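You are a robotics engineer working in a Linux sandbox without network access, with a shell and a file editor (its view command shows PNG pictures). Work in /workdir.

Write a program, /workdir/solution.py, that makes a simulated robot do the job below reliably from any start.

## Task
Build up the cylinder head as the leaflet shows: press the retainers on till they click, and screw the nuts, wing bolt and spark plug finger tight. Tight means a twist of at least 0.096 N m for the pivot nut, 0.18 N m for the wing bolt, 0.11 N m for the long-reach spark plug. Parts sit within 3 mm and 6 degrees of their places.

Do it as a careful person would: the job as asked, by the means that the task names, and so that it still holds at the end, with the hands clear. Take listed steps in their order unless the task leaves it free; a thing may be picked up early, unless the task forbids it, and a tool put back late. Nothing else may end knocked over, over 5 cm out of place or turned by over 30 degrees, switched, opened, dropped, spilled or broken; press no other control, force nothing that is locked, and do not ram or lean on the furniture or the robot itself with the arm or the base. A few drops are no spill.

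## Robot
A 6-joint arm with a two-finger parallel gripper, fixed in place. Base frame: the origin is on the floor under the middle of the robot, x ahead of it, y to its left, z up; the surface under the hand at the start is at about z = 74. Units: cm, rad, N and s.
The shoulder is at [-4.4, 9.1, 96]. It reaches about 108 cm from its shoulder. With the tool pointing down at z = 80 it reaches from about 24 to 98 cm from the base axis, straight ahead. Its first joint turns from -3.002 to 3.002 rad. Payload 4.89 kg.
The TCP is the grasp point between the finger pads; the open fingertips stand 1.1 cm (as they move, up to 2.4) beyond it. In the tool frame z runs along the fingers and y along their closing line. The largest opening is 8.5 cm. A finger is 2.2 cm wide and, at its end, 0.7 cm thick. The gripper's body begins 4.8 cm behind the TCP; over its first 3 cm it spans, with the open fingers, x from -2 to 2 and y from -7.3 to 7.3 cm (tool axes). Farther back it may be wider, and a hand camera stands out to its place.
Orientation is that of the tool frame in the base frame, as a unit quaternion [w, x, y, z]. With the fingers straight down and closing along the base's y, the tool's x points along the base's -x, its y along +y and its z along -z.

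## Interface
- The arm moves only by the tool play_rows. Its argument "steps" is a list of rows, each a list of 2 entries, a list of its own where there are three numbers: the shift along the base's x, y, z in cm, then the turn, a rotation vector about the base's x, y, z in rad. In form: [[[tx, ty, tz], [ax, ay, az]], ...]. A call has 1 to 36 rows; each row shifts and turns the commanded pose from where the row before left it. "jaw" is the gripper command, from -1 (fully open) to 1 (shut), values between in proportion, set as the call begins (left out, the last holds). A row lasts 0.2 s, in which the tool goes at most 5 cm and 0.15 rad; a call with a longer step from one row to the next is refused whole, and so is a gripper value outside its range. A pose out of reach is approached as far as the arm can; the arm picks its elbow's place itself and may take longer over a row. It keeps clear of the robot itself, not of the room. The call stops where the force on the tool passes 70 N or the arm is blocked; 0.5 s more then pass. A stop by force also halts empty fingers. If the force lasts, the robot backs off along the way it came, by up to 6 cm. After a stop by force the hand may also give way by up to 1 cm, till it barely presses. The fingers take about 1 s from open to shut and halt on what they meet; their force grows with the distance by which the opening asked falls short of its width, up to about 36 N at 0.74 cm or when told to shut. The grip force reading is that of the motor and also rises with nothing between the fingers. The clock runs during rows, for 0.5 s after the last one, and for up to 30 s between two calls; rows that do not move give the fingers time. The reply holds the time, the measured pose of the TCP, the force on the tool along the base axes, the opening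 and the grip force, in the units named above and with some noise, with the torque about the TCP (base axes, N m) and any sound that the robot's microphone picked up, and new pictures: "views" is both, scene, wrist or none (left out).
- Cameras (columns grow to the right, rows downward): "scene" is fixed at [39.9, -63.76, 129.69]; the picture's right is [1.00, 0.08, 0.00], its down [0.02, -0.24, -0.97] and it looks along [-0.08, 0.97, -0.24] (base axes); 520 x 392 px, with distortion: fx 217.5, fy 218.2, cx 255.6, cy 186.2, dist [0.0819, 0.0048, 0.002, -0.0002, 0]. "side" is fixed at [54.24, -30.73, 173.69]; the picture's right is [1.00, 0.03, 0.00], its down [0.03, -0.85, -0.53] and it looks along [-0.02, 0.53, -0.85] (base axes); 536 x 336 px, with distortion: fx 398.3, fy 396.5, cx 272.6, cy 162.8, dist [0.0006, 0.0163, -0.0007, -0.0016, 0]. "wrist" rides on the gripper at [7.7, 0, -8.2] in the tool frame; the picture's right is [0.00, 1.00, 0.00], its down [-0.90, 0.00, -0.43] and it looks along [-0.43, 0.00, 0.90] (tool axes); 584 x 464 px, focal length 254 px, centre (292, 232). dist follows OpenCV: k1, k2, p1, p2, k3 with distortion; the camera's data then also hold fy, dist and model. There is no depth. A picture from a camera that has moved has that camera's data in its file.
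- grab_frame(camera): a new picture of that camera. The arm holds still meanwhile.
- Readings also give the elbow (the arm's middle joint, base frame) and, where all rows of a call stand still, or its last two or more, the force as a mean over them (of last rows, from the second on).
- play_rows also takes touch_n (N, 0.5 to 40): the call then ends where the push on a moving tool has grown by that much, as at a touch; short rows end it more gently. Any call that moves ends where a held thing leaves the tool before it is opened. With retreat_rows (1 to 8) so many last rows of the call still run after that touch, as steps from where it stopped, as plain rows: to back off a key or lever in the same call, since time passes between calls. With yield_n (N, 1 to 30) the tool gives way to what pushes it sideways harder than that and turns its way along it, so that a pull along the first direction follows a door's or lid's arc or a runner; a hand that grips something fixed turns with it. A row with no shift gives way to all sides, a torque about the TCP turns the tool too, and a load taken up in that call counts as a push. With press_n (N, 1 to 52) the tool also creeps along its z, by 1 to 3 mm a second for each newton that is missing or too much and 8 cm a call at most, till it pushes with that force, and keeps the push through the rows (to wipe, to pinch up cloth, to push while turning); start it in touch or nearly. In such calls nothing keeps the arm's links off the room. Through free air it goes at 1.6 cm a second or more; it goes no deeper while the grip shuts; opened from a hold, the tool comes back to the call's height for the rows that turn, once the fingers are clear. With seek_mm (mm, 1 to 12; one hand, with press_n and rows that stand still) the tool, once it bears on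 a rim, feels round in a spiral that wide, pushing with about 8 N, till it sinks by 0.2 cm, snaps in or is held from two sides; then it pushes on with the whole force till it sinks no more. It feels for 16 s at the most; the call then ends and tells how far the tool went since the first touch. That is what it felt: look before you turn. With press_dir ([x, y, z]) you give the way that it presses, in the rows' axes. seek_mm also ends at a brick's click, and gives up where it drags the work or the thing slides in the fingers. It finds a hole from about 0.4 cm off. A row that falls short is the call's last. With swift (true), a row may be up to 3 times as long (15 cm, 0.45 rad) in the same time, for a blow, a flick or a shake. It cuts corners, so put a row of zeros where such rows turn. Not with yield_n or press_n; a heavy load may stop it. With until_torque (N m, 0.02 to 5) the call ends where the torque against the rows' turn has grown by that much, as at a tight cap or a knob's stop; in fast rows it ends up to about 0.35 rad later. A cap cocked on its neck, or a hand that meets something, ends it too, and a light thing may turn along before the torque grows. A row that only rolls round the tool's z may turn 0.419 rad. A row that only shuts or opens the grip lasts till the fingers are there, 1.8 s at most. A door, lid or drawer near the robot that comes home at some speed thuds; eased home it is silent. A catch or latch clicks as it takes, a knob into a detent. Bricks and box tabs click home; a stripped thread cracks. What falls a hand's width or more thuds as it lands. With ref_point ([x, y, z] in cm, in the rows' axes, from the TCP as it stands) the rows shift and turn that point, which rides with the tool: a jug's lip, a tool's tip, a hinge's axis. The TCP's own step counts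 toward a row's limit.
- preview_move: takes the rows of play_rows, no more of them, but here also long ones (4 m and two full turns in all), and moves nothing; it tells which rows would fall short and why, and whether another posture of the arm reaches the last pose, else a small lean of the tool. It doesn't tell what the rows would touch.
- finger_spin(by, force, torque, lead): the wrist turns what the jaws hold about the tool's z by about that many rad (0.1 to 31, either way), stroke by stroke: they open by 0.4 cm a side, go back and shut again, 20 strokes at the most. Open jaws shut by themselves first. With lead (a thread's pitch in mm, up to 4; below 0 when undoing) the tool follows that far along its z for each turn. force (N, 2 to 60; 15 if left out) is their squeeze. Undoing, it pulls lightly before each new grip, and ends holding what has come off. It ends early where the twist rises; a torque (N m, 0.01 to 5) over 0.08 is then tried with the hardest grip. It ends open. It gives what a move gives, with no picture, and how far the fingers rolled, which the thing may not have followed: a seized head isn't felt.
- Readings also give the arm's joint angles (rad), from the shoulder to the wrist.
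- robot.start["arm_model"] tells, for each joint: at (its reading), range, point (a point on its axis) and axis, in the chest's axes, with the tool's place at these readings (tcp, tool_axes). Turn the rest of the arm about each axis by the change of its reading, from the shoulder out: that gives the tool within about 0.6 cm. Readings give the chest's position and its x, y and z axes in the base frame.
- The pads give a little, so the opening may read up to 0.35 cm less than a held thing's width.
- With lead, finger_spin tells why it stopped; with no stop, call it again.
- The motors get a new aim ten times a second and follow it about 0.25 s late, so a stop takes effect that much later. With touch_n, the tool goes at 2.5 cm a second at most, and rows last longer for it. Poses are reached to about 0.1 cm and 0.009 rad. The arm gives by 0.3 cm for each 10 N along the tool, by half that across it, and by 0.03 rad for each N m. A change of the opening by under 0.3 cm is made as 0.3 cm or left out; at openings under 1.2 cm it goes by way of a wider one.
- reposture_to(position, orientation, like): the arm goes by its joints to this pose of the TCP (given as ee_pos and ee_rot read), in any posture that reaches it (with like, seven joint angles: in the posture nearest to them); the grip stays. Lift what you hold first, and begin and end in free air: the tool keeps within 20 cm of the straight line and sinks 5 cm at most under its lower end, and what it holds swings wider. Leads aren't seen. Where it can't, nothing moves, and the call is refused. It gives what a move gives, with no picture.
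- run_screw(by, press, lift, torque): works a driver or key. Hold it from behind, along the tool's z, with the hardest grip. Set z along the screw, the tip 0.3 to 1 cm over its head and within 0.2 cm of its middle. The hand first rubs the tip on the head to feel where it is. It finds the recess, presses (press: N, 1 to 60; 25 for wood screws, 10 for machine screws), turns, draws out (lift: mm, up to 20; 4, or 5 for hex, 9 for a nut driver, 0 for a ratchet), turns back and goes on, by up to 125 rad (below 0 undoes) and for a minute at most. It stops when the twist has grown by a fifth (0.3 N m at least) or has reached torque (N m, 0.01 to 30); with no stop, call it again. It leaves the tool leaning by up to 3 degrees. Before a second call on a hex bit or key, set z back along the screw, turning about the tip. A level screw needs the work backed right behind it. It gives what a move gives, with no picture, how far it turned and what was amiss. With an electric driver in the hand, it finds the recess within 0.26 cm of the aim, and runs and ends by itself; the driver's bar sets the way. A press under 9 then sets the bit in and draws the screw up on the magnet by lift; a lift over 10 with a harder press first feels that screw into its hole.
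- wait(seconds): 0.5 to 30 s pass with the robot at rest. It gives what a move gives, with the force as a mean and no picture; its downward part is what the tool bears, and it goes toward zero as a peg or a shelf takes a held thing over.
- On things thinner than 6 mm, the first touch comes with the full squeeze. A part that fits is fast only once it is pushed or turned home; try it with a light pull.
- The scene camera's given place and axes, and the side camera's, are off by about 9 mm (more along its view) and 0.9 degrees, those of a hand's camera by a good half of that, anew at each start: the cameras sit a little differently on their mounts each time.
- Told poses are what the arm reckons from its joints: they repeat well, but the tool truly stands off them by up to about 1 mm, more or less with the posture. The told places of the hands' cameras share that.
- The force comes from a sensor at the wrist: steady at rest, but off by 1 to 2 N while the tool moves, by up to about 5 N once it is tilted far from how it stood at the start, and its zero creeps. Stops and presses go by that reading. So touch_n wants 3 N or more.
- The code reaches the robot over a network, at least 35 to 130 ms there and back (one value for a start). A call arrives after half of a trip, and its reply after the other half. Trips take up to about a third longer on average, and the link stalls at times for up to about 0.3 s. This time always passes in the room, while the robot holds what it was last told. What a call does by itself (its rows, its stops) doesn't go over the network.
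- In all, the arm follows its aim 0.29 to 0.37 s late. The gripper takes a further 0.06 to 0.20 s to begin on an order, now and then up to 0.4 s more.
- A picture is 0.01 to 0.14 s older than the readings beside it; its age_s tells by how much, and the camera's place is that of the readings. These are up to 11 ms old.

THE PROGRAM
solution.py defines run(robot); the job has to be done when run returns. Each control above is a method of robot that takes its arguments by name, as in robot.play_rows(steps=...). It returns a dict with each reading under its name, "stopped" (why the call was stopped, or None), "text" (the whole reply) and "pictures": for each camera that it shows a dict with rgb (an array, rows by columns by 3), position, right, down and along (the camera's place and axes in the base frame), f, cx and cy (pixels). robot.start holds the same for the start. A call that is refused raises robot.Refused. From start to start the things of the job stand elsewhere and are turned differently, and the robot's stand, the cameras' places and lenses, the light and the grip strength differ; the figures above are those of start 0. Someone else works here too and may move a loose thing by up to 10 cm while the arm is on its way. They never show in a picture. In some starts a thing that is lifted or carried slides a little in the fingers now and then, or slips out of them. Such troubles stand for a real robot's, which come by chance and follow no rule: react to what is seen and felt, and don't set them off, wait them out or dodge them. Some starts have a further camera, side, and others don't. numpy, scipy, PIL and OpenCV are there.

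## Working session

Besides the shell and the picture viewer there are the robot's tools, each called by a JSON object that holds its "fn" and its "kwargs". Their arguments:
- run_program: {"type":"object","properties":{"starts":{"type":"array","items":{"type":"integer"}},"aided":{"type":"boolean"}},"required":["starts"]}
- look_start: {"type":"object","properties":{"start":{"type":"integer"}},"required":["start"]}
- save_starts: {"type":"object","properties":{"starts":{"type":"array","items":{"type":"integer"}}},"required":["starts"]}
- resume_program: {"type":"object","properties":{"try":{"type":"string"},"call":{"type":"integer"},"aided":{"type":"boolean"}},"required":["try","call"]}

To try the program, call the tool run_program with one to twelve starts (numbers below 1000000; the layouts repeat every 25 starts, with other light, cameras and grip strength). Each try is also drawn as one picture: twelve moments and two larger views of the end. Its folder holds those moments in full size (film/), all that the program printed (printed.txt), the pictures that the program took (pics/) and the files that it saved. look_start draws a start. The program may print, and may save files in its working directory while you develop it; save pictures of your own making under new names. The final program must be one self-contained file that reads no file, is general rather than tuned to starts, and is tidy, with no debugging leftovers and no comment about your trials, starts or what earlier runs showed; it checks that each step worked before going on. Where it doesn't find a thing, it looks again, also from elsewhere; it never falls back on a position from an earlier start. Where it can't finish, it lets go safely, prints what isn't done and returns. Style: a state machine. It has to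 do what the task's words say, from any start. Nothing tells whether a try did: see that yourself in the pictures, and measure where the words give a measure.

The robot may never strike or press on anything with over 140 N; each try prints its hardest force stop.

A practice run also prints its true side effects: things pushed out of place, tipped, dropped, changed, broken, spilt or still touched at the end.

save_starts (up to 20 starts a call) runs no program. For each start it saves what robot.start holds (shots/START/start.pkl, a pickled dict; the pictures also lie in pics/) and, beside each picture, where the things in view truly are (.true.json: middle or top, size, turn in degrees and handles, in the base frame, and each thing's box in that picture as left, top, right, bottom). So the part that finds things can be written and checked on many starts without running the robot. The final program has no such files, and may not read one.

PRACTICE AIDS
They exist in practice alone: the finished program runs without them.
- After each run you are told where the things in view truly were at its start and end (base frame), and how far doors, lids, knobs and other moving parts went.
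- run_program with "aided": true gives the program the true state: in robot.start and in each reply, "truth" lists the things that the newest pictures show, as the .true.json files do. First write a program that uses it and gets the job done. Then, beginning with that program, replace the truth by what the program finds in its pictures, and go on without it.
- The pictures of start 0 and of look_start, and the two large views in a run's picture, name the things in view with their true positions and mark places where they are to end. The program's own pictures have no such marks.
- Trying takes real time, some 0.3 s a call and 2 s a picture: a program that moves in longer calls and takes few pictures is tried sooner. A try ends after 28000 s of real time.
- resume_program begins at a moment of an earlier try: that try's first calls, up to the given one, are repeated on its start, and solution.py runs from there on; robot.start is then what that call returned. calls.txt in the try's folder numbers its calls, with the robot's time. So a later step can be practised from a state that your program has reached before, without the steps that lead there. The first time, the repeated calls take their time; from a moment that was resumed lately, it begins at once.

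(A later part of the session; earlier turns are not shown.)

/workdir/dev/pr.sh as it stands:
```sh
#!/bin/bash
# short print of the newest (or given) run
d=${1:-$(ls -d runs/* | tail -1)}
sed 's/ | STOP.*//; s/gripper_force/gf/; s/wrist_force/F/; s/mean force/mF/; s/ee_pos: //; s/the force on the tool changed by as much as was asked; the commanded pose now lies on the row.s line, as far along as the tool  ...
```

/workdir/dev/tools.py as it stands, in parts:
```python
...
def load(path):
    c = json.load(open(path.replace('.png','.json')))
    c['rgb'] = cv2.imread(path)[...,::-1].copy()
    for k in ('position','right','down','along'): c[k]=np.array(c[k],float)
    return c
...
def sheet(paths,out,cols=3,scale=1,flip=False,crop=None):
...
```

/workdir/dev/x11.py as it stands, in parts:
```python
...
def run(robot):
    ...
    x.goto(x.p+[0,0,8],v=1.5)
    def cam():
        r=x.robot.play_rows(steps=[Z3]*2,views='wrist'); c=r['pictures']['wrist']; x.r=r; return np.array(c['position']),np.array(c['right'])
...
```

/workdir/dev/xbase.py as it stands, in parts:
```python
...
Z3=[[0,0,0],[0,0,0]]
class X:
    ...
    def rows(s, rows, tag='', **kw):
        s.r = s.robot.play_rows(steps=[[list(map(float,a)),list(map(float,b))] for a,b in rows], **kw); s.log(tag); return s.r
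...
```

{"fn": "resume_program", "kwargs": {"try": "024_start15", "call": 198, "aided": true}}

```text
start 15: the program ran to its end; ended at 716 s after 76 calls; force stops 0; side effects: none; picture: runs/025_start15/film.png
truly, at the start (base frame, cm): green valve spring middle [73.6, -3.2, 75.2], turned 50.0 degrees; push rod middle [69.0, -32.0, 79.2], turned -90.0 degrees; rocker arm middle [50.9, -16.8, 74.7], turned -139.0 degrees; green valve spring middle [42.4, -7.0, 75.2], turned -125.0 degrees; push rod middle [69.0, -36.5, 79.2], turned -90.0 degrees; rocker arm middle [55.1, -43.5, 74.7], turned -43.0 degrees; cork cover gasket middle [54.0, 11.0, 75.5], turned -90.0 degrees; red rocker cover middle [70.4, 9.5, 78.0], turned -146.0 degrees; spring retainer middle [73.4, -11.3, 74.5], turned 62.0 degrees; pivot nut middle [62.9, -50.6, 74.6], turned -153.0 degrees; spring retainer middle [77.0, -48.4, 74.5], turned -159.0 degrees; pivot nut middle [63.3, -25.6, 74.6], turned -125.0 degrees; wing bolt middle [49.4, -52.4, 74.7], turned 52.0 degrees; long-reach spark plug middle [41.7, -42.1, 75.0], turned 52.0 degrees; cylinder head leaflet middle [90.9, -12.0, 87.3], turned -90.0 degrees
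truly, at the end (base frame, cm): green valve spring middle [73.6, -3.2, 75.2], turned 50.0 degrees; push rod middle [69.0, -32.0, 79.2], turned -90.0 degrees; rocker arm middle [50.9, -16.8, 74.7], turned -139.0 degrees; green valve spring middle [42.4, -7.0, 75.2], turned -125.0 degrees; push rod middle [69.0, -36.5, 79.2], turned -90.0 degrees; rocker arm middle [55.1, -43.5, 74.7], turned -43.0 degrees; cork cover gasket middle [61.0, -9.9, 84.1], turned -90.0 degrees; red rocker cover middle [61.1, -10.1, 88.3], turned -90.0 degrees; spring retainer middle [73.4, -11.3, 74.5], turned 62.0 degrees; pivot nut middle [62.9, -50.6, 74.6], turned -153.0 degrees; spring retainer middle [77.0, -48.4, 74.5], turned -159.0 degrees; pivot nut middle [63.3, -25.6, 74.6], turned -125.0 degrees; wing bolt middle [61.0, -10.0, 89.6], turned 81.0 degrees; long-reach spark plug middle [61.0, -19.0, 84.7], turned 106.0 degrees; cylinder head leaflet middle [90.9, -12.0, 87.3], turned -90.0 degrees
ipper_force: 21.5 | STOP None
26 [-0.05, 0.15, 0.03] 0.0 None False [1.0, 0.3, 0.5]
24 [-0.1, 0.23, 0.05] 0.0 None False [1.5, 0.6, 0.6]
22 [-0.08, 0.24, 0.06] 0.0 None False [1.6, 0.5, 0.3]
20 [0.02, 0.18, 0.05] 0.0 None False [1.1, -0.2, 0.2]
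18 [-0.03, 0.18, 0.05] 0.0 None False [1.2, 0.1, 0.2]
16 [-0.05, 0.16, 0.04] 0.0 None False [1.1, 0.4, -0.2]
14 [-0.03, 0.16, 0.03] 0.0 None False [1.2, 0.1, 0.3]
12 [-0.01, 0.15, 0.04] 0.0 None False [0.9, -0.1, 0.4]
10 [-0.01, 0.19, 0.04] 0.0 None False [1.3, 0.0, 0.4]
8 [-0.02, 0.19, 0.05] 0.0 None False [1.2, 0.0, 0.4]
6 [-0.01, 0.17, 0.03] 0.0 None False [1.1, 0.0, 0.2]
4 [0.02, 0.17, 0.05] 0.0 None False [1.1, -0.2, 0.2]
2 [0.02, 0.14, 0.04] 0.0 None False [0.8, -0.3, 0.7]
0 [-0.02, 0.26, 0.07] 0.0 None False [1.7, 0.0, 0.4]
-2 [-0.03, 0.28, 0.08] 0.0 None False [2.0, 0.1, 0.3]
-4 [0.0, 0.22, 0.05] 0.0 None False [1.5, 0.0, 0.3]
-6 [-0.04, 0.19, 0.06] 0.0 None False [1.3, 0.2, 0.2]
-8 [-0.09, 0.22, 0.05] 0.0 None False [1.4, 0.5, 0.5]
-10 [-0.03, 0.19, 0.04] 0.0 None False [1.2, 0.0, 0.6]
-12 [-0.08, 0.21, 0.05] 0.0 None False [1.4, 0.4, 0.6]
-14 [-0.02, 0.21, 0.04] 0.0 None False [1.5, 0.0, 0.4]
-16 [-0.02, 0.18, 0.05] 0.0 None False [1.2, 0.0, 0.4]
-18 [0.0, 0.13, 0.04] 0.0 None False [0.9, -0.1, 0.2]
-20 [-0.04, 0.16, 0.04] 0.0 None False [1.0, 0.1, 0.5]
-22 [-0.03, 0.16, 0.05] 0.0 None False [1.0, 0.0, 0.7]
-24 [-0.07, 0.12, 0.02] 0.0 None False [0.7, 0.2, 1.0]
-26 [-0.04, 0.21, 0.05] 0.0 None False [1.5, 0.2, 0.5]
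-28 [-0.04, 0.23, 0.07] 0.0 None False [1.5, 0.0, 0.8]
 t: 711.4 | ee_pos: [54.38, -22.76, 92.78] | wrist_force: [1.7, 0.3, 1.0] | mean force: [1.6, 0.05, 1.02] | torque: [-0.08, 0.26, 0.08] | width: 0.0 | gripper_force: 22.1 | STOP None
TRUTH long-reach spark plug [61.0, -19.0, 84.7] 106.0 0
jaw 3.20 t: 713.9 | ee_pos: [54.38, -22.77, 92.79] | wrist_force: [1.2, 0.0, 1.0] | mean force: [1.56, 0.05, 1.03] | torque: [-0.05, 0.2, 0.05] | width: 3.2 | gripper_force: 0.0 | STOP None
 t: 714.7 | ee_pos: [54.38, -22.77, 92.79] | wrist_force: [1.5, 0.1, 1.2] | mean force: [1.56, 0.05, 1.01] | torque: [-0.07, 0.24, 0.06] | width: 3.2 | gripper_force: 0.1 | STOP None
TRUTH long-reach spark plug [61.0, -19.0, 84.7] 106.0 0
 t: 715.6 | ee_pos: [54.37, -22.77, 92.68] | wrist_force: [1.4, 0.1, 1.1] | torque: [-0.07, 0.22, 0.05] | width: 3.2 | gripper_force: 0.0 | out of reach, approached as far as the arm can: row 1 (row 1: joint 6 at its end (1 is at the shoulder); short by 3.4 cm and 0.14 rad) | STOP None
```

```bash
cd /workdir && bash dev/pr.sh | cut -c1-200 | grep  '^round\|TOUCH\|^open\|TRUTH'
```

```text
round [-0.04  0.35  0.4 ] [-3.48600e-05  2.98170e-04  8.92705e-03]
round [-3.810000e-05 -3.057300e-04  5.218009e-02]
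TRUTH long-reach spark plug [61.0, -19.0, 84.7] 106.0 0
open [0.0, 0.1, 0.03]
TRUTH long-reach spark plug [61.0, -19.0, 84.7] 106.0 0
TRUTH long-reach spark plug [61.0, -19.0, 84.7] 106.0 0
open [-0.07, 0.2, 0.04]
TRUTH long-reach spark plug [61.0, -19.0, 84.7] 106.0 0
TRUTH long-reach spark plug [61.0, -19.0, 84.7] 106.0 0
```

```bash
cd /workdir && python3 - <<'EOF'
s=open('dev/x11.py').read()
a=s.index('    def cam()'); b=s.index('    lam=')
s=s[:a]+"    x.rows([[[0,0,0],[0,0,0.35]]]*8+[Z3])\n"+s[b:]
open('dev/x11.py','w').write(s)
EOF
cat dev/xbase.py dev/x11.py > solution.py
```

```text
(no output)
```

{"fn": "resume_program", "kwargs": {"try": "024_start15", "call": 198, "aided": true}}

```text
start 15: the program ran to its end; ended at 638 s after 25 calls; force stops 0; side effects: none; picture: runs/026_start15/film.png
truly, at the start (base frame, cm): green valve spring middle [73.6, -3.2, 75.2], turned 50.0 degrees; push rod middle [69.0, -32.0, 79.2], turned -90.0 degrees; rocker arm middle [50.9, -16.8, 74.7], turned -139.0 degrees; green valve spring middle [42.4, -7.0, 75.2], turned -125.0 degrees; push rod middle [69.0, -36.5, 79.2], turned -90.0 degrees; rocker arm middle [55.1, -43.5, 74.7], turned -43.0 degrees; cork cover gasket middle [54.0, 11.0, 75.5], turned -90.0 degrees; red rocker cover middle [70.4, 9.5, 78.0], turned -146.0 degrees; spring retainer middle [73.4, -11.3, 74.5], turned 62.0 degrees; pivot nut middle [62.9, -50.6, 74.6], turned -153.0 degrees; spring retainer middle [77.0, -48.4, 74.5], turned -159.0 degrees; pivot nut middle [63.3, -25.6, 74.6], turned -125.0 degrees; wing bolt middle [49.4, -52.4, 74.7], turned 52.0 degrees; long-reach spark plug middle [41.7, -42.1, 75.0], turned 52.0 degrees; cylinder head leaflet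 middle [90.9, -12.0, 87.3], turned -90.0 degrees
truly, at the end (base frame, cm): green valve spring middle [73.6, -3.2, 75.2], turned 50.0 degrees; push rod middle [69.0, -32.0, 79.2], turned -90.0 degrees; rocker arm middle [50.9, -16.8, 74.7], turned -139.0 degrees; green valve spring middle [42.4, -7.0, 75.2], turned -125.0 degrees; push rod middle [69.0, -36.5, 79.2], turned -90.0 degrees; rocker arm middle [55.1, -43.5, 74.7], turned -43.0 degrees; cork cover gasket middle [61.0, -9.9, 84.1], turned -90.0 degrees; red rocker cover middle [61.1, -10.1, 88.3], turned -90.0 degrees; spring retainer middle [73.4, -11.3, 74.5], turned 62.0 degrees; pivot nut middle [62.9, -50.6, 74.6], turned -153.0 degrees; spring retainer middle [77.0, -48.4, 74.5], turned -159.0 degrees; pivot nut middle [63.3, -25.6, 74.6], turned -125.0 degrees; long-reach spark plug middle [61.0, -19.0, 84.6], turned 90.0 degrees; cylinder head leaflet middle [90.9, -12.0, 87.3], turned -90.0 degrees
gripper_force: 0.0 | STOP None
 t: 606.0 | ee_pos: [61.01, -18.92, 97.5] | wrist_force: [0.6, 0.2, 0.2] | torque: [-0.04, 0.11, -0.01] | width: 3.24 | gripper_force: 0.0 | STOP None
 t: 608.3 | ee_pos: [61.18, -19.39, 91.95] | wrist_force: [0.7, 0.1, 0.1] | mean force: [0.66, 0.09, -0.02] | torque: [-0.02, 0.11, 0.03] | width: 3.24 | gripper_force: 0.0 | STOP None
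 t: 612.0 | ee_pos: [61.19, -19.23, 85.94] | wrist_force: [0.2, 0.0, 0.3] | mean force: [0.39, 0.09, 0.04] | torque: [0.0, 0.03, 0.01] | width: 3.24 | gripper_force: 0.0 | STOP None
 t: 612.9 | ee_pos: [61.19, -19.22, 85.94] | wrist_force: [0.3, 0.3, 0.1] | mean force: [0.28, 0.12, 0.15] | torque: [-0.04, 0.06, 0.01] | width: 3.24 | gripper_force: 0.0 | STOP None
TRUTH long-reach spark plug [61.0, -19.0, 84.7] 106.0 0
open [-0.04, 0.06, 0.01]
jaw 0.00 t: 615.2 | ee_pos: [61.14, -19.26, 85.95] | wrist_force: [-1.4, -1.0, 0.1] | mean force: [-0.92, -0.59, 0.15] | torque: [-0.07, 0.15, -0.01] | width: 2.23 | gripper_force: 26.4 | STOP None
26 [-0.1, 0.21, 0.01] 2.23 None False [1.2, -0.1, 0.0]
24 [-0.04, 0.16, -0.03] 2.2 None False [0.9, -0.1, -0.1]
22 [-0.09, 0.13, -0.06] 2.16 None False [0.7, 0.0, 0.2]
20 [-0.06, 0.13, 0.11] 2.09 None False [0.7, 0.2, 0.7]
18 [-0.05, 0.15, 0.12] 2.09 None False [0.7, 0.0, 0.4]
16 [-0.09, 0.08, 0.13] 2.09 None False [0.2, 0.2, 0.3]
14 [-0.03, 0.07, 0.13] 2.09 None False [0.2, 0.0, 0.1]
12 [-0.07, 0.13, 0.16] 2.09 None False [0.5, 0.4, 0.2]
10 [-0.02, 0.11, 0.19] 2.09 None False [0.5, 0.1, 0.2]
8 [0.0, 0.1, 0.19] 2.09 None False [0.7, -0.2, 0.5]
6 [-0.08, 0.15, 0.21] 2.09 None False [1.1, 0.2, 1.0]
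4 [-0.05, 0.15, 0.18] 2.05 None False [0.7, 0.2, 0.7]
2 [-0.07, 0.16, 0.21] 2.05 None False [0.6, 0.4, 0.5]
0 [-0.09, 0.17, 0.28] 2.05 None False [1.1, 0.6, 0.0]
-2 [-0.07, 0.08, 0.44] 2.09 None False [0.7, 0.9, 0.6]
 t: 635.3 | ee_pos: [61.0, -19.31, 85.94] | wrist_force: [0.9, 1.4, 0.7] | mean force: [0.81, 1.12, 0.61] | torque: [-0.12, 0.11, 0.5] | width: 2.09 | gripper_force: 26.4 | STOP None
TRUTH long-reach spark plug [61.0, -19.0, 84.6] 90.0 0
jaw 3.20 t: 637.4 | ee_pos: [60.99, -19.31, 85.94] | wrist_force: [0.9, 0.3, 0.6] | mean force: [1.07, 0.28, 0.56] | torque: [-0.05, 0.14, 0.04] | width: 3.17 | gripper_force: 0.0 | STOP None
 t: 638.3 | ee_pos: [60.99, -19.31, 85.94] | wrist_force: [1.2, 0.1, 0.5] | mean force: [1.1, 0.09, 0.5] | torque: [-0.02, 0.18, 0.04] | width: 3.17 | gripper_force: 0.0 | STOP None
TRUTH long-reach spark plug [61.0, -19.0, 84.6] 90.0 0
```

```bash
cd /workdir && bash dev/pr.sh | cut -c1-170 | head -14
```

```text
jaw 3.20 t: 601.3 | [61.01, -18.94, 89.58] | F: [0.2, 0.5, 0.4] | mF: [0.25, 0.32, 0.4] | T: [-0.08, 0.06, 0.02] | w: 3.24 | gf: 0.1
 t: 603.6 | [61.0, -18.92, 97.51] | F: [0.5, 0.1, -0.4] | mF: [0.31, 0.2, -0.12] | T: [-0.03, 0.09, 0.0] | w: 3.24 | gf: 0.0
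 t: 606.0 | [61.01, -18.92, 97.5] | F: [0.6, 0.2, 0.2] | T: [-0.04, 0.11, -0.01] | w: 3.24 | gf: 0.0
 t: 608.3 | [61.18, -19.39, 91.95] | F: [0.7, 0.1, 0.1] | mF: [0.66, 0.09, -0.02] | T: [-0.02, 0.11, 0.03] | w: 3.24 | gf: 0.0
 t: 612.0 | [61.19, -19.23, 85.94] | F: [0.2, 0.0, 0.3] | mF: [0.39, 0.09, 0.04] | T: [0.0, 0.03, 0.01] | w: 3.24 | gf: 0.0
 t: 612.9 | [61.19, -19.22, 85.94] | F: [0.3, 0.3, 0.1] | mF: [0.28, 0.12, 0.15] | T: [-0.04, 0.06, 0.01] | w: 3.24 | gf: 0.0
TRUTH long-reach spark plug [61.0, -19.0, 84.7] 106.0 0
open [-0.04, 0.06, 0.01]
jaw 0.00 t: 615.2 | [61.14, -19.26, 85.95] | F: [-1.4, -1.0, 0.1] | mF: [-0.92, -0.59, 0.15] | T: [-0.07, 0.15, -0.01] | w: 2.23 | gf: 26.4
26 [-0.1, 0.21, 0.01] 2.23 None False [1.2, -0.1, 0.0]
24 [-0.04, 0.16, -0.03] 2.2 None False [0.9, -0.1, -0.1]
22 [-0.09, 0.13, -0.06] 2.16 None False [0.7, 0.0, 0.2]
20 [-0.06, 0.13, 0.11] 2.09 None False [0.7, 0.2, 0.7]
18 [-0.05, 0.15, 0.12] 2.09 None False [0.7, 0.0, 0.4]
```

```bash
cd /workdir
ls runs/005_start1/pics/*wrist.png | xargs -n1 basename | tr '\n' ' '; python3 - <<'EOF'
import sys; sys.path.insert(0,'dev')
from tools import *
P=sorted(glob.glob('runs/005_start1/pics/*wrist.png'))[-9:]
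sheet(P,'/tmp/a.png',3,1.5,crop=(110,40,480,340))
EOF
```

```text
000_wrist.png 002_wrist.png 003_wrist.png 005_wrist.png 006_wrist.png 007_wrist.png 008_wrist.png 010_wrist.png 011_wrist.png 012_wrist.png 014_wrist.png 015_wrist.png 016_wrist.png 019_wrist.png 020_wrist.png 021_wrist.png 023_wrist.png 024_wrist.png 025_wrist.png 027_wrist.png 028_wrist.png 030_wrist.png 
```

View /tmp/a.png

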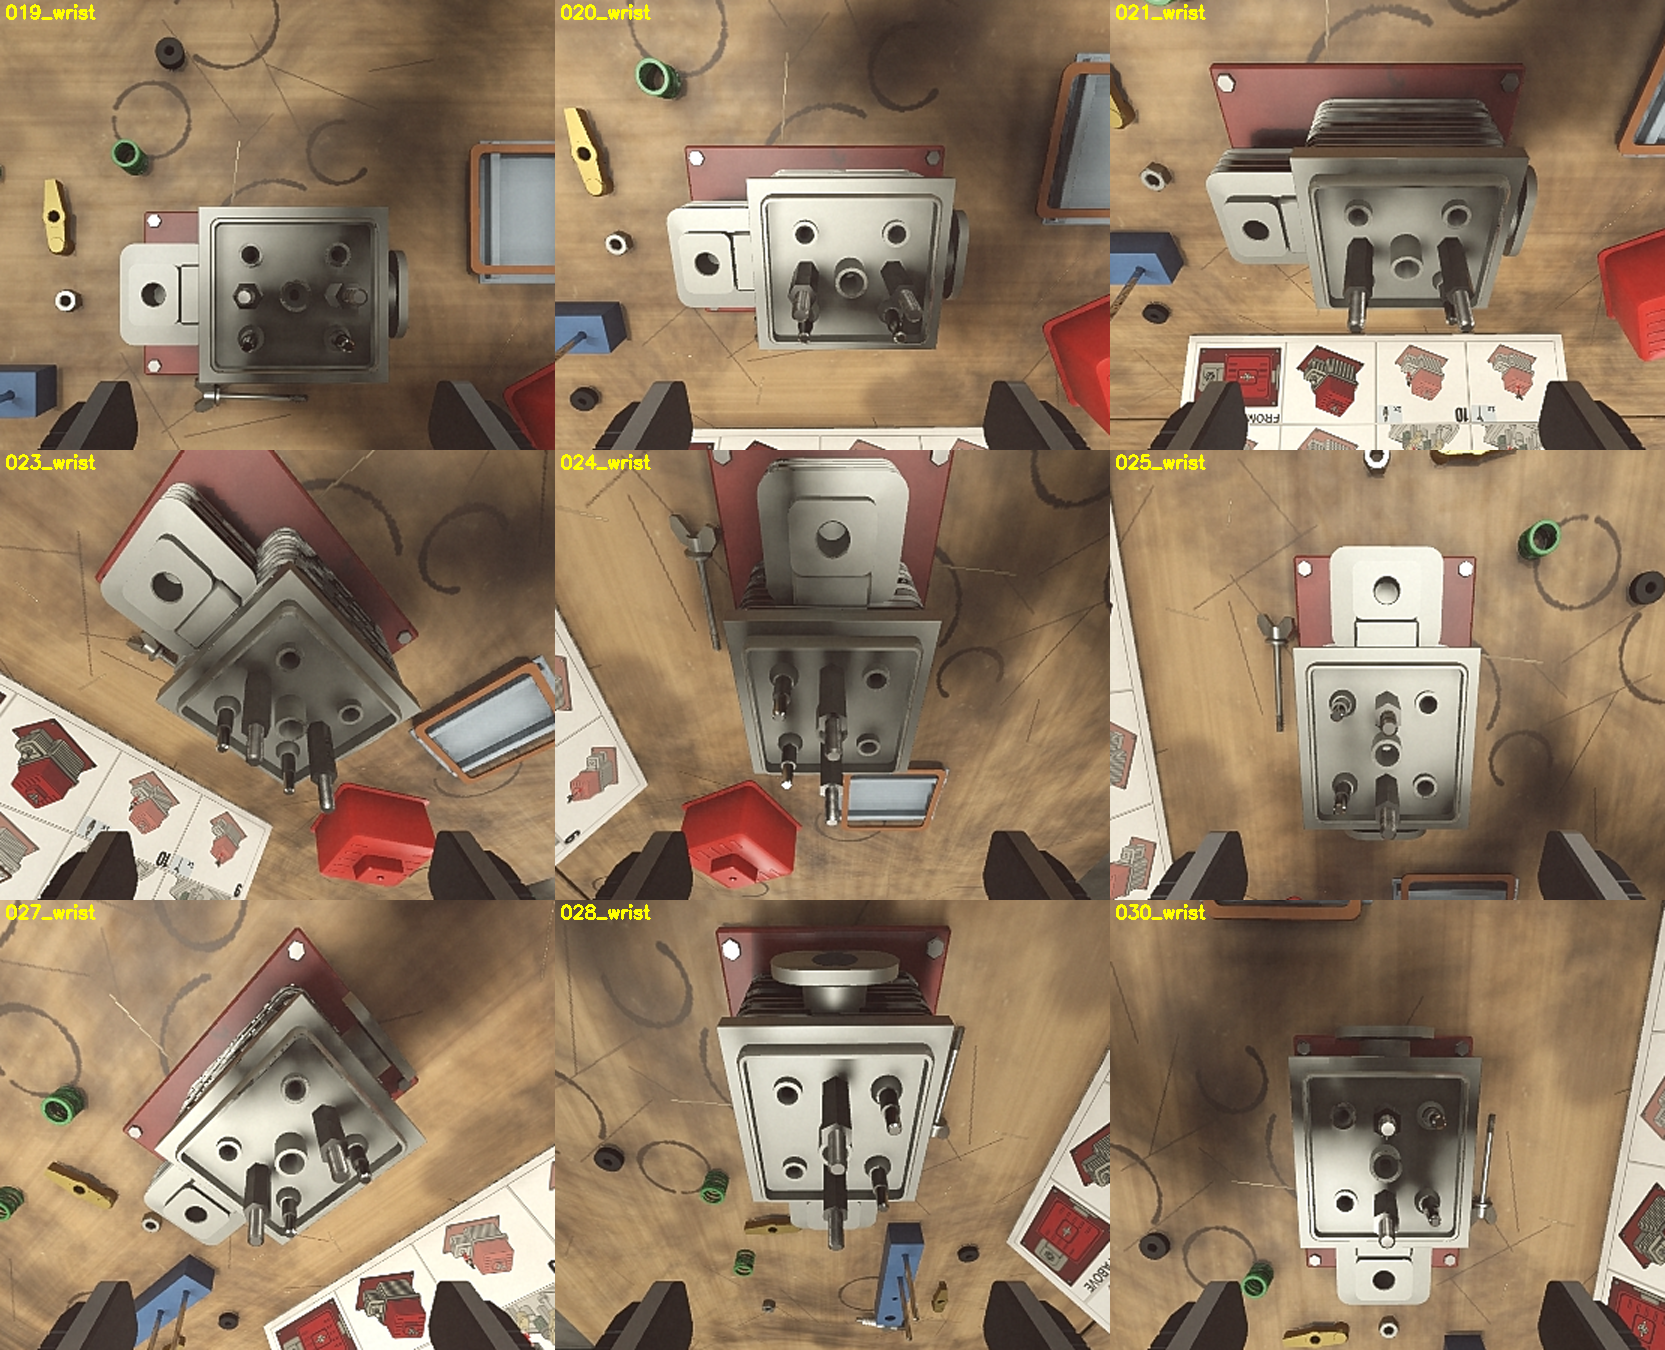

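```bash
mkdir -p /workdir/src && cd /workdir && cat > src/10_geometry.py <<'EOF'
"""Builds up a cylinder head as its leaflet shows, guided by the wrist camera and by touch.

Lengths are in cm and angles in rad. A pose is a 4 x 4 matrix in the robot's base frame.
"""
import itertools

import cv2
import numpy as np
from scipy.optimize import least_squares
from scipy.spatial.transform import Rotation

# ---------------------------------------------------------------------------------------------
# Poses
# ---------------------------------------------------------------------------------------------

DEG = np.pi / 180
UP = np.array([0.0, 0.0, 1.0])


def frame(rotation=None, origin=(0, 0, 0)):
    pose = np.eye(4)
    if rotation is not None:
        pose[:3, :3] = rotation
    pose[:3, 3] = origin
    return pose


def rot(vector):
    return cv2.Rodrigues(np.asarray(vector, float))[0]


def rotvec(rotation):
    return Rotation.from_matrix(rotation).as_rotvec()


def level(x, y, z, yaw=0.0):
    """An upright pose."""
    return frame(rot(yaw * UP), (x, y, z))


def shifted(pose, shift):
    return frame(pose[:3, :3], pose[:3, 3] + shift)


def turned(pose, vector, pivot):
    """The pose turned by a rotation vector about a point."""
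    rotation = rot(vector)
    return frame(rotation @ pose[:3, :3], pivot + rotation @ (pose[:3, 3] - pivot))


def inverse(pose):
    return frame(pose[:3, :3].T, -pose[:3, :3].T @ pose[:3, 3])


def apply(pose, points):
    return np.asarray(points, float) @ pose[:3, :3].T + pose[:3, 3]


def unit(vectors):
    return vectors / np.maximum(np.linalg.norm(vectors, axis=-1, keepdims=True), 1e-9)


def wrap(angle):
    return (angle + np.pi) % (2 * np.pi) - np.pi


def azimuth(vector):
    return np.arctan2(vector[1], vector[0])


def heading(angle):
    return np.array([np.cos(angle), np.sin(angle), 0.0])


def swing(source, target):
    """The smallest rotation vector that takes one unit vector to another."""
    axis = np.cross(source, target)
    return unit(axis) * np.arctan2(np.linalg.norm(axis), np.dot(source, target))


def gap(a, b):
    """The level distance between two poses."""
    return np.hypot(*(a[:2, 3] - b[:2, 3]))


def hand(yaw, lean=0.0, roll=0.0):
    """A tool orientation: fingers down and closing along y, then leant about the closing line
    (camera upward if positive), rolled across it and turned about the vertical."""
    return rot(yaw * UP) @ rot([roll, 0, 0]) @ rot([0, lean, 0]) @ np.diag([-1.0, 1.0, -1.0])


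def tilt_and_yaw(pose):
    tilt = swing(-UP, pose[:3, 2])
    return tilt, azimuth(-(rot(-tilt) @ pose[:3, 0]))


def line(a, b, step):
    """Poses from a (left out) to b along a straight line, for small changes of orientation."""
    shift, turn = b[:3, 3] - a[:3, 3], rotvec(b[:3, :3] @ a[:3, :3].T)
    count = int(max(1, np.ceil(np.linalg.norm(shift) / step), np.ceil(np.linalg.norm(turn) / 0.1)))
    return [frame(rot(turn * s) @ a[:3, :3], a[:3, 3] + shift * s)
            for s in np.arange(1, count + 1) / count]


class Setback(Exception):
    """A step did not go as planned; the job tries again from a safe state."""


class Slip(Setback):
    """The held part left the fingers."""


EOF
cat > src/20_arm.py <<'EOF'
# ---------------------------------------------------------------------------------------------
# The arm
# ---------------------------------------------------------------------------------------------

MAX_OPENING = 8.5
PAD_HALF_WIDTH = 1.1
PAD_THICKNESS = 0.7
ROLL_LIMIT = 2.88
STILL = [[0.0, 0.0, 0.0], [0.0, 0.0, 0.0]]


def fingertip(opening):
    """How far the fingertips stand beyond the TCP."""
    return np.interp(opening, [0, 1, 2, 3, 4, 5, 7, 8.5],
                     [2.41, 2.45, 2.44, 2.36, 2.25, 2.10, 1.63, 1.10])


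def finger_balls(opening):
    """Balls (x, y, z, radius) in the tool frame that cover the fingers and their links."""
    tip, half = fingertip(opening), opening / 2
    balls = []
    for back, thickness in ((0, 0.7), (0.7, 1.1), (1.5, 1.1), (2.3, 1.2), (3.1, 1.3), (3.9, 1.7)):
        balls += [(x, half + y, tip - back, 0.0)
                  for x in np.linspace(-PAD_HALF_WIDTH, PAD_HALF_WIDTH, 4) for y in (0, thickness)]
    share = opening / MAX_OPENING
    outer = np.linspace((half + 2.5, tip - 5.1), (5.5 + 0.9 * share, -6.8 - 1.5 * share), 6)
    inner = np.linspace((half + 0.9, tip - 4.6), (1.3, -8.2), 5)
    balls += [(x, y, z, 0.85) for y, z in outer for x in (-0.7, 0.7)]
    balls += [(x, y, z, 0.8) for y, z in inner for x in (-1.35, 1.35)]
    balls = np.array(balls)
    return np.vstack([balls, balls * [1, -1, 1, 1]])


BODY_BALLS = np.array(
    [(0, y, -7.0, 2.3) for y in (-3.6, -1.8, 0, 1.8, 3.6)]
    + [(0, 0, z, 4.4) for z in np.arange(-9.5, -20, -2.0)]
    + [(0, 0, z, 5.2) for z in (-21, -24, -27)]
    + [(8.5, 0, -9.7, 3.2), (5.5, 0, -11, 2.4)])


class Kinematics:
    """Closed-form joint angles of the arm in the posture that it starts in."""

    def __init__(self, start):
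        model = start["arm_model"]
        origin, axes = np.array(start["chest position"]), np.array(start["chest axes"])
        points = origin + np.array(model["point"]) @ axes
        joint_axes = np.array(model["axis"]) @ axes
        side = joint_axes[1]

        def span(a, b):
            return np.linalg.norm(np.cross(points[a] - points[b], side))

        self.base = points[0]
        self.upper, self.fore = span(3, 1), span(4, 3)
        self.fore_offset = (points[4] - points[0]) @ side
        self.offset = (points[6] - points[0]) @ side
        self.wrist = (points[5] - points[6]) @ joint_axes[5]
        self.tool = (origin + np.array(model["tcp"]) @ axes - points[5]) @ joint_axes[6]

    def solve(self, poses):
        """For each pose: is it well within reach, the first and last joint, and balls on the arm."""
        poses = np.asarray(poses).reshape(-1, 4, 4)
        across, along = poses[:, :3, 0], poses[:, :3, 2]
        centre = poses[:, :3, 3] - self.tool * along - self.base
        radius = np.maximum(np.hypot(centre[:, 0], centre[:, 1]), self.offset)
        first = np.arctan2(centre[:, 1], centre[:, 0]) - np.arcsin(self.offset / radius)
        out = np.stack([np.cos(first), np.sin(first), 0 * first], 1)
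        side = np.cross(UP, out)
        link = unit(np.cross(side, along))
        wrist = centre + self.wrist * link
        forward, height = (wrist * out).sum(1), wrist[:, 2]
        reach = np.hypot(forward, height)
        last = np.arctan2((np.cross(link, across) * along).sum(1), (link * across).sum(1))
        fine = ((reach < self.upper + self.fore - 0.6) & (reach > 19) & (forward > 10)
                & (abs(last) < ROLL_LIMIT) & (abs((side * along).sum(1)) < 0.9))
        cosine = (self.upper ** 2 + reach ** 2 - self.fore ** 2) / (2 * self.upper * reach)
        lift = (np.arctan2(forward, height) - np.arccos(np.clip(cosine, -1, 1)))[:, None]
        elbow = self.upper * (np.sin(lift) * out + np.cos(lift) * UP) + self.fore_offset * side
        fore_end = wrist + (self.fore_offset - self.offset) * side
        centres = [wrist, wrist + 2.5 * link, (wrist + centre) / 2, centre - 2.5 * link,
                   (wrist + fore_end) / 2, fore_end - 2 * side]
        centres += [fore_end + share * (elbow - fore_end) for share in (0, 0.15, 0.3, 0.5)]
        return fine, first, last, np.stack(centres, 1) + self.base


class Arm:
    """Plays poses as rows and keeps the newest readings."""

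    def __init__(self, robot):
        self.robot = robot
        self.kinematics = Kinematics(robot.start)
        self.read(robot.start)
        self.aim = self.pose
        self.opening = self.width

    def read(self, reply):
        w, x, y, z = reply["ee_rot"]
        self.reply = reply
        self.pose = frame(Rotation.from_quat([x, y, z, w]).as_matrix(), reply["ee_pos"])
        self.width = reply["width"]
        self.force = np.array(reply.get("mean force", reply["wrist_force"]))
        self.torque = np.array(reply["torque"])

    def call(self, rows, **options):
        """One call of play_rows. Tells whether it stopped early."""
        self.read(self.robot.play_rows(steps=rows, **options))
        stopped = self.reply["stopped"] or ""
        if "left the tool" in stopped:
            self.aim = self.pose
            raise Slip("the part slipped out of the fingers")
        if "out of reach" in self.reply["text"]:
            self.aim = self.pose
            raise Setback("a pose was out of reach")
        return bool(stopped)

    def play(self, poses, rest=0, **options):
        """Goes through the poses, one to a row. Tells whether a touch or a twist ended the move."""
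        rows = []
        for pose in poses:
            shift = np.round(pose[:3, 3] - self.aim[:3, 3], 2)
            turn = np.round(rotvec(pose[:3, :3] @ self.aim[:3, :3].T), 4)
            self.aim = frame(rot(turn) @ self.aim[:3, :3], self.aim[:3, 3] + shift)
            rows.append([shift.tolist(), turn.tolist()])
        rows += [STILL] * rest
        for first in range(0, len(rows), 36):
            if self.call(rows[first:first + 36], **options):
                self.aim = self.pose
                if "touch_n" not in options and "until_torque" not in options:
                    raise Setback("the arm was stopped on its way")
                return True
        return False

    def slide(self, shift, step=1.0, **options):
        """A straight move from the commanded pose."""
        return self.play(line(self.aim, shifted(self.aim, shift), step), **options)

    def rest(self, rows=3, **options):
        self.call([STILL] * rows, **options)

    def set_jaws(self, opening):
        self.opening = float(np.clip(opening, 0, MAX_OPENING))
        self.rest(1, jaw=1 - 2 * self.opening / MAX_OPENING)

    def picture(self):
        self.rest(1, views="wrist")
        return self.reply["pictures"]["wrist"]

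    def roll(self):
        return self.reply["joint angles"][-1]


EOF
python3 - <<'EOF'
import pickle,numpy as np
exec(open('/workdir/src/10_geometry.py').read()+open('/workdir/src/20_arm.py').read())
for i in (0,1,7,13):
    s=pickle.load(open(f'/workdir/shots/{i}/start.pkl','rb'))
    k=Kinematics(s); w,x,y,z=s['ee_rot']
    P=frame(Rotation.from_quat([x,y,z,w]).as_matrix(),s['ee_pos'])
    f,a,b,c=k.solve([P]); print({n:np.round(v,2) for n,v in vars(k).items()},f,a,b,s['joint angles'],tilt_and_yaw(P))
EOF
grep -h -i "snap" runs/*/printed.txt | head -2 | cut -c1-400; grep -h "first touch" runs/*/printed.txt | head -2 | cut -c1-600
```

```text
{'base': array([ 5.990e+00, -1.000e-02,  9.598e+01]), 'upper': np.float64(42.5), 'fore': np.float64(39.2), 'fore_offset': np.float64(0.7), 'offset': np.float64(13.41), 'wrist': np.float64(10.0), 'tool': np.float64(24.2)} [ True] [0.84980725] [0.85180725] [0.85, 0.148, 0.0, 1.44, 1.588, 1.571, 0.852] (array([ 0., -0.,  0.]), np.float64(-0.0019999993333337336))
{'base': array([ 6.0e+00, -1.0e-02,  9.6e+01]), 'upper': np.float64(42.5), 'fore': np.float64(39.2), 'fore_offset': np.float64(0.7), 'offset': np.float64(13.38), 'wrist': np.float64(10.0), 'tool': np.float64(24.2)} [ True] [-0.77717849] [-0.77917949] [-0.778, -0.059, 0.0, 1.768, 1.71, 1.573, -0.778] (array([-1.99999733e-03, -1.99999733e-06,  0.00000000e+00]), np.float64(0.001999999333333733))
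{'base': array([ 6.000e+00, -2.000e-02,  9.598e+01]), 'upper': np.float64(42.5), 'fore': np.float64(39.2), 'fore_offset': np.float64(0.7), 'offset': np.float64(13.41), 'wrist': np.float64(10.0), 'tool': np.float64(24.2)} [ True] [0.68980653] [0.68980691] [0.689, -0.241, 0.0, 1.751, 1.506, 1.571, 0.689] (array([-0.002,  0.002,  0.   ]), np.float64(-2.6975010467972018e-17))
{'base': array([ 6.000e+00, -1.000e-02,  9.601e+01]), 'upper': np.float64(42.51), 'fore': np.float64(39.19), 'fore_offset': np.float64(0.7), 'offset': np.float64(13.39), 'wrist': np.float64(10.01), 'tool': np.float64(24.21)} [ True] [-0.32963466] [-0.32963624] [-0.33, -0.141, 0.0, 1.66, 1.52, 1.571, -0.33] (array([-0.002, -0.002,  0.   ]), np.float64(2.6975010467972018e-17))
down t: 147.3 | ee_pos: [73.66, -17.37, 89.64] | wrist_force: [-2.0, 1.1, 12.3] | torque: [-0.01, -0.05, 0.01] | width: 1.08 | gripper_force: 0.1 | heard: snap | STOP None
down t: 206.6 | ee_pos: [73.7, -22.53, 89.64] | wrist_force: [-5.5, 3.0, 27.7] | torque: [0.1, 0.08, 0.02] | width: 1.12 | gripper_force: 1.1 | heard: snap | STOP None
seek t: 255.2 | ee_pos: [68.95, -17.22, 95.13] | wrist_force: [-2.0, -0.6, 7.8] | mean force: [-0.33, 0.11, 5.59] | torque: [-0.08, 0.11, -0.02] | width: 0.6 | gripper_force: 35.8 | the tool went since the first touch: [0.24, 0.12, -0.05] | STOP None
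seek t: 250.6 | ee_pos: [68.52, -17.05, 93.28] | wrist_force: [0.8, 0.4, 1.8] | mean force: [-0.3, 0.1, 3.29] | torque: [-0.03, 0.09, 0.02] | width: 0.6 | gripper_force: 35.9 | the tool went since the first touch: [-0.22, 0.27, -4.03] | stopped in row 4: it sank and bears again, or is held from two sides; the commanded pose is now the measured one | STOP stopped in row 4: it sank and bears again, or is held from two sides; the commanded pose is now the measured one
```

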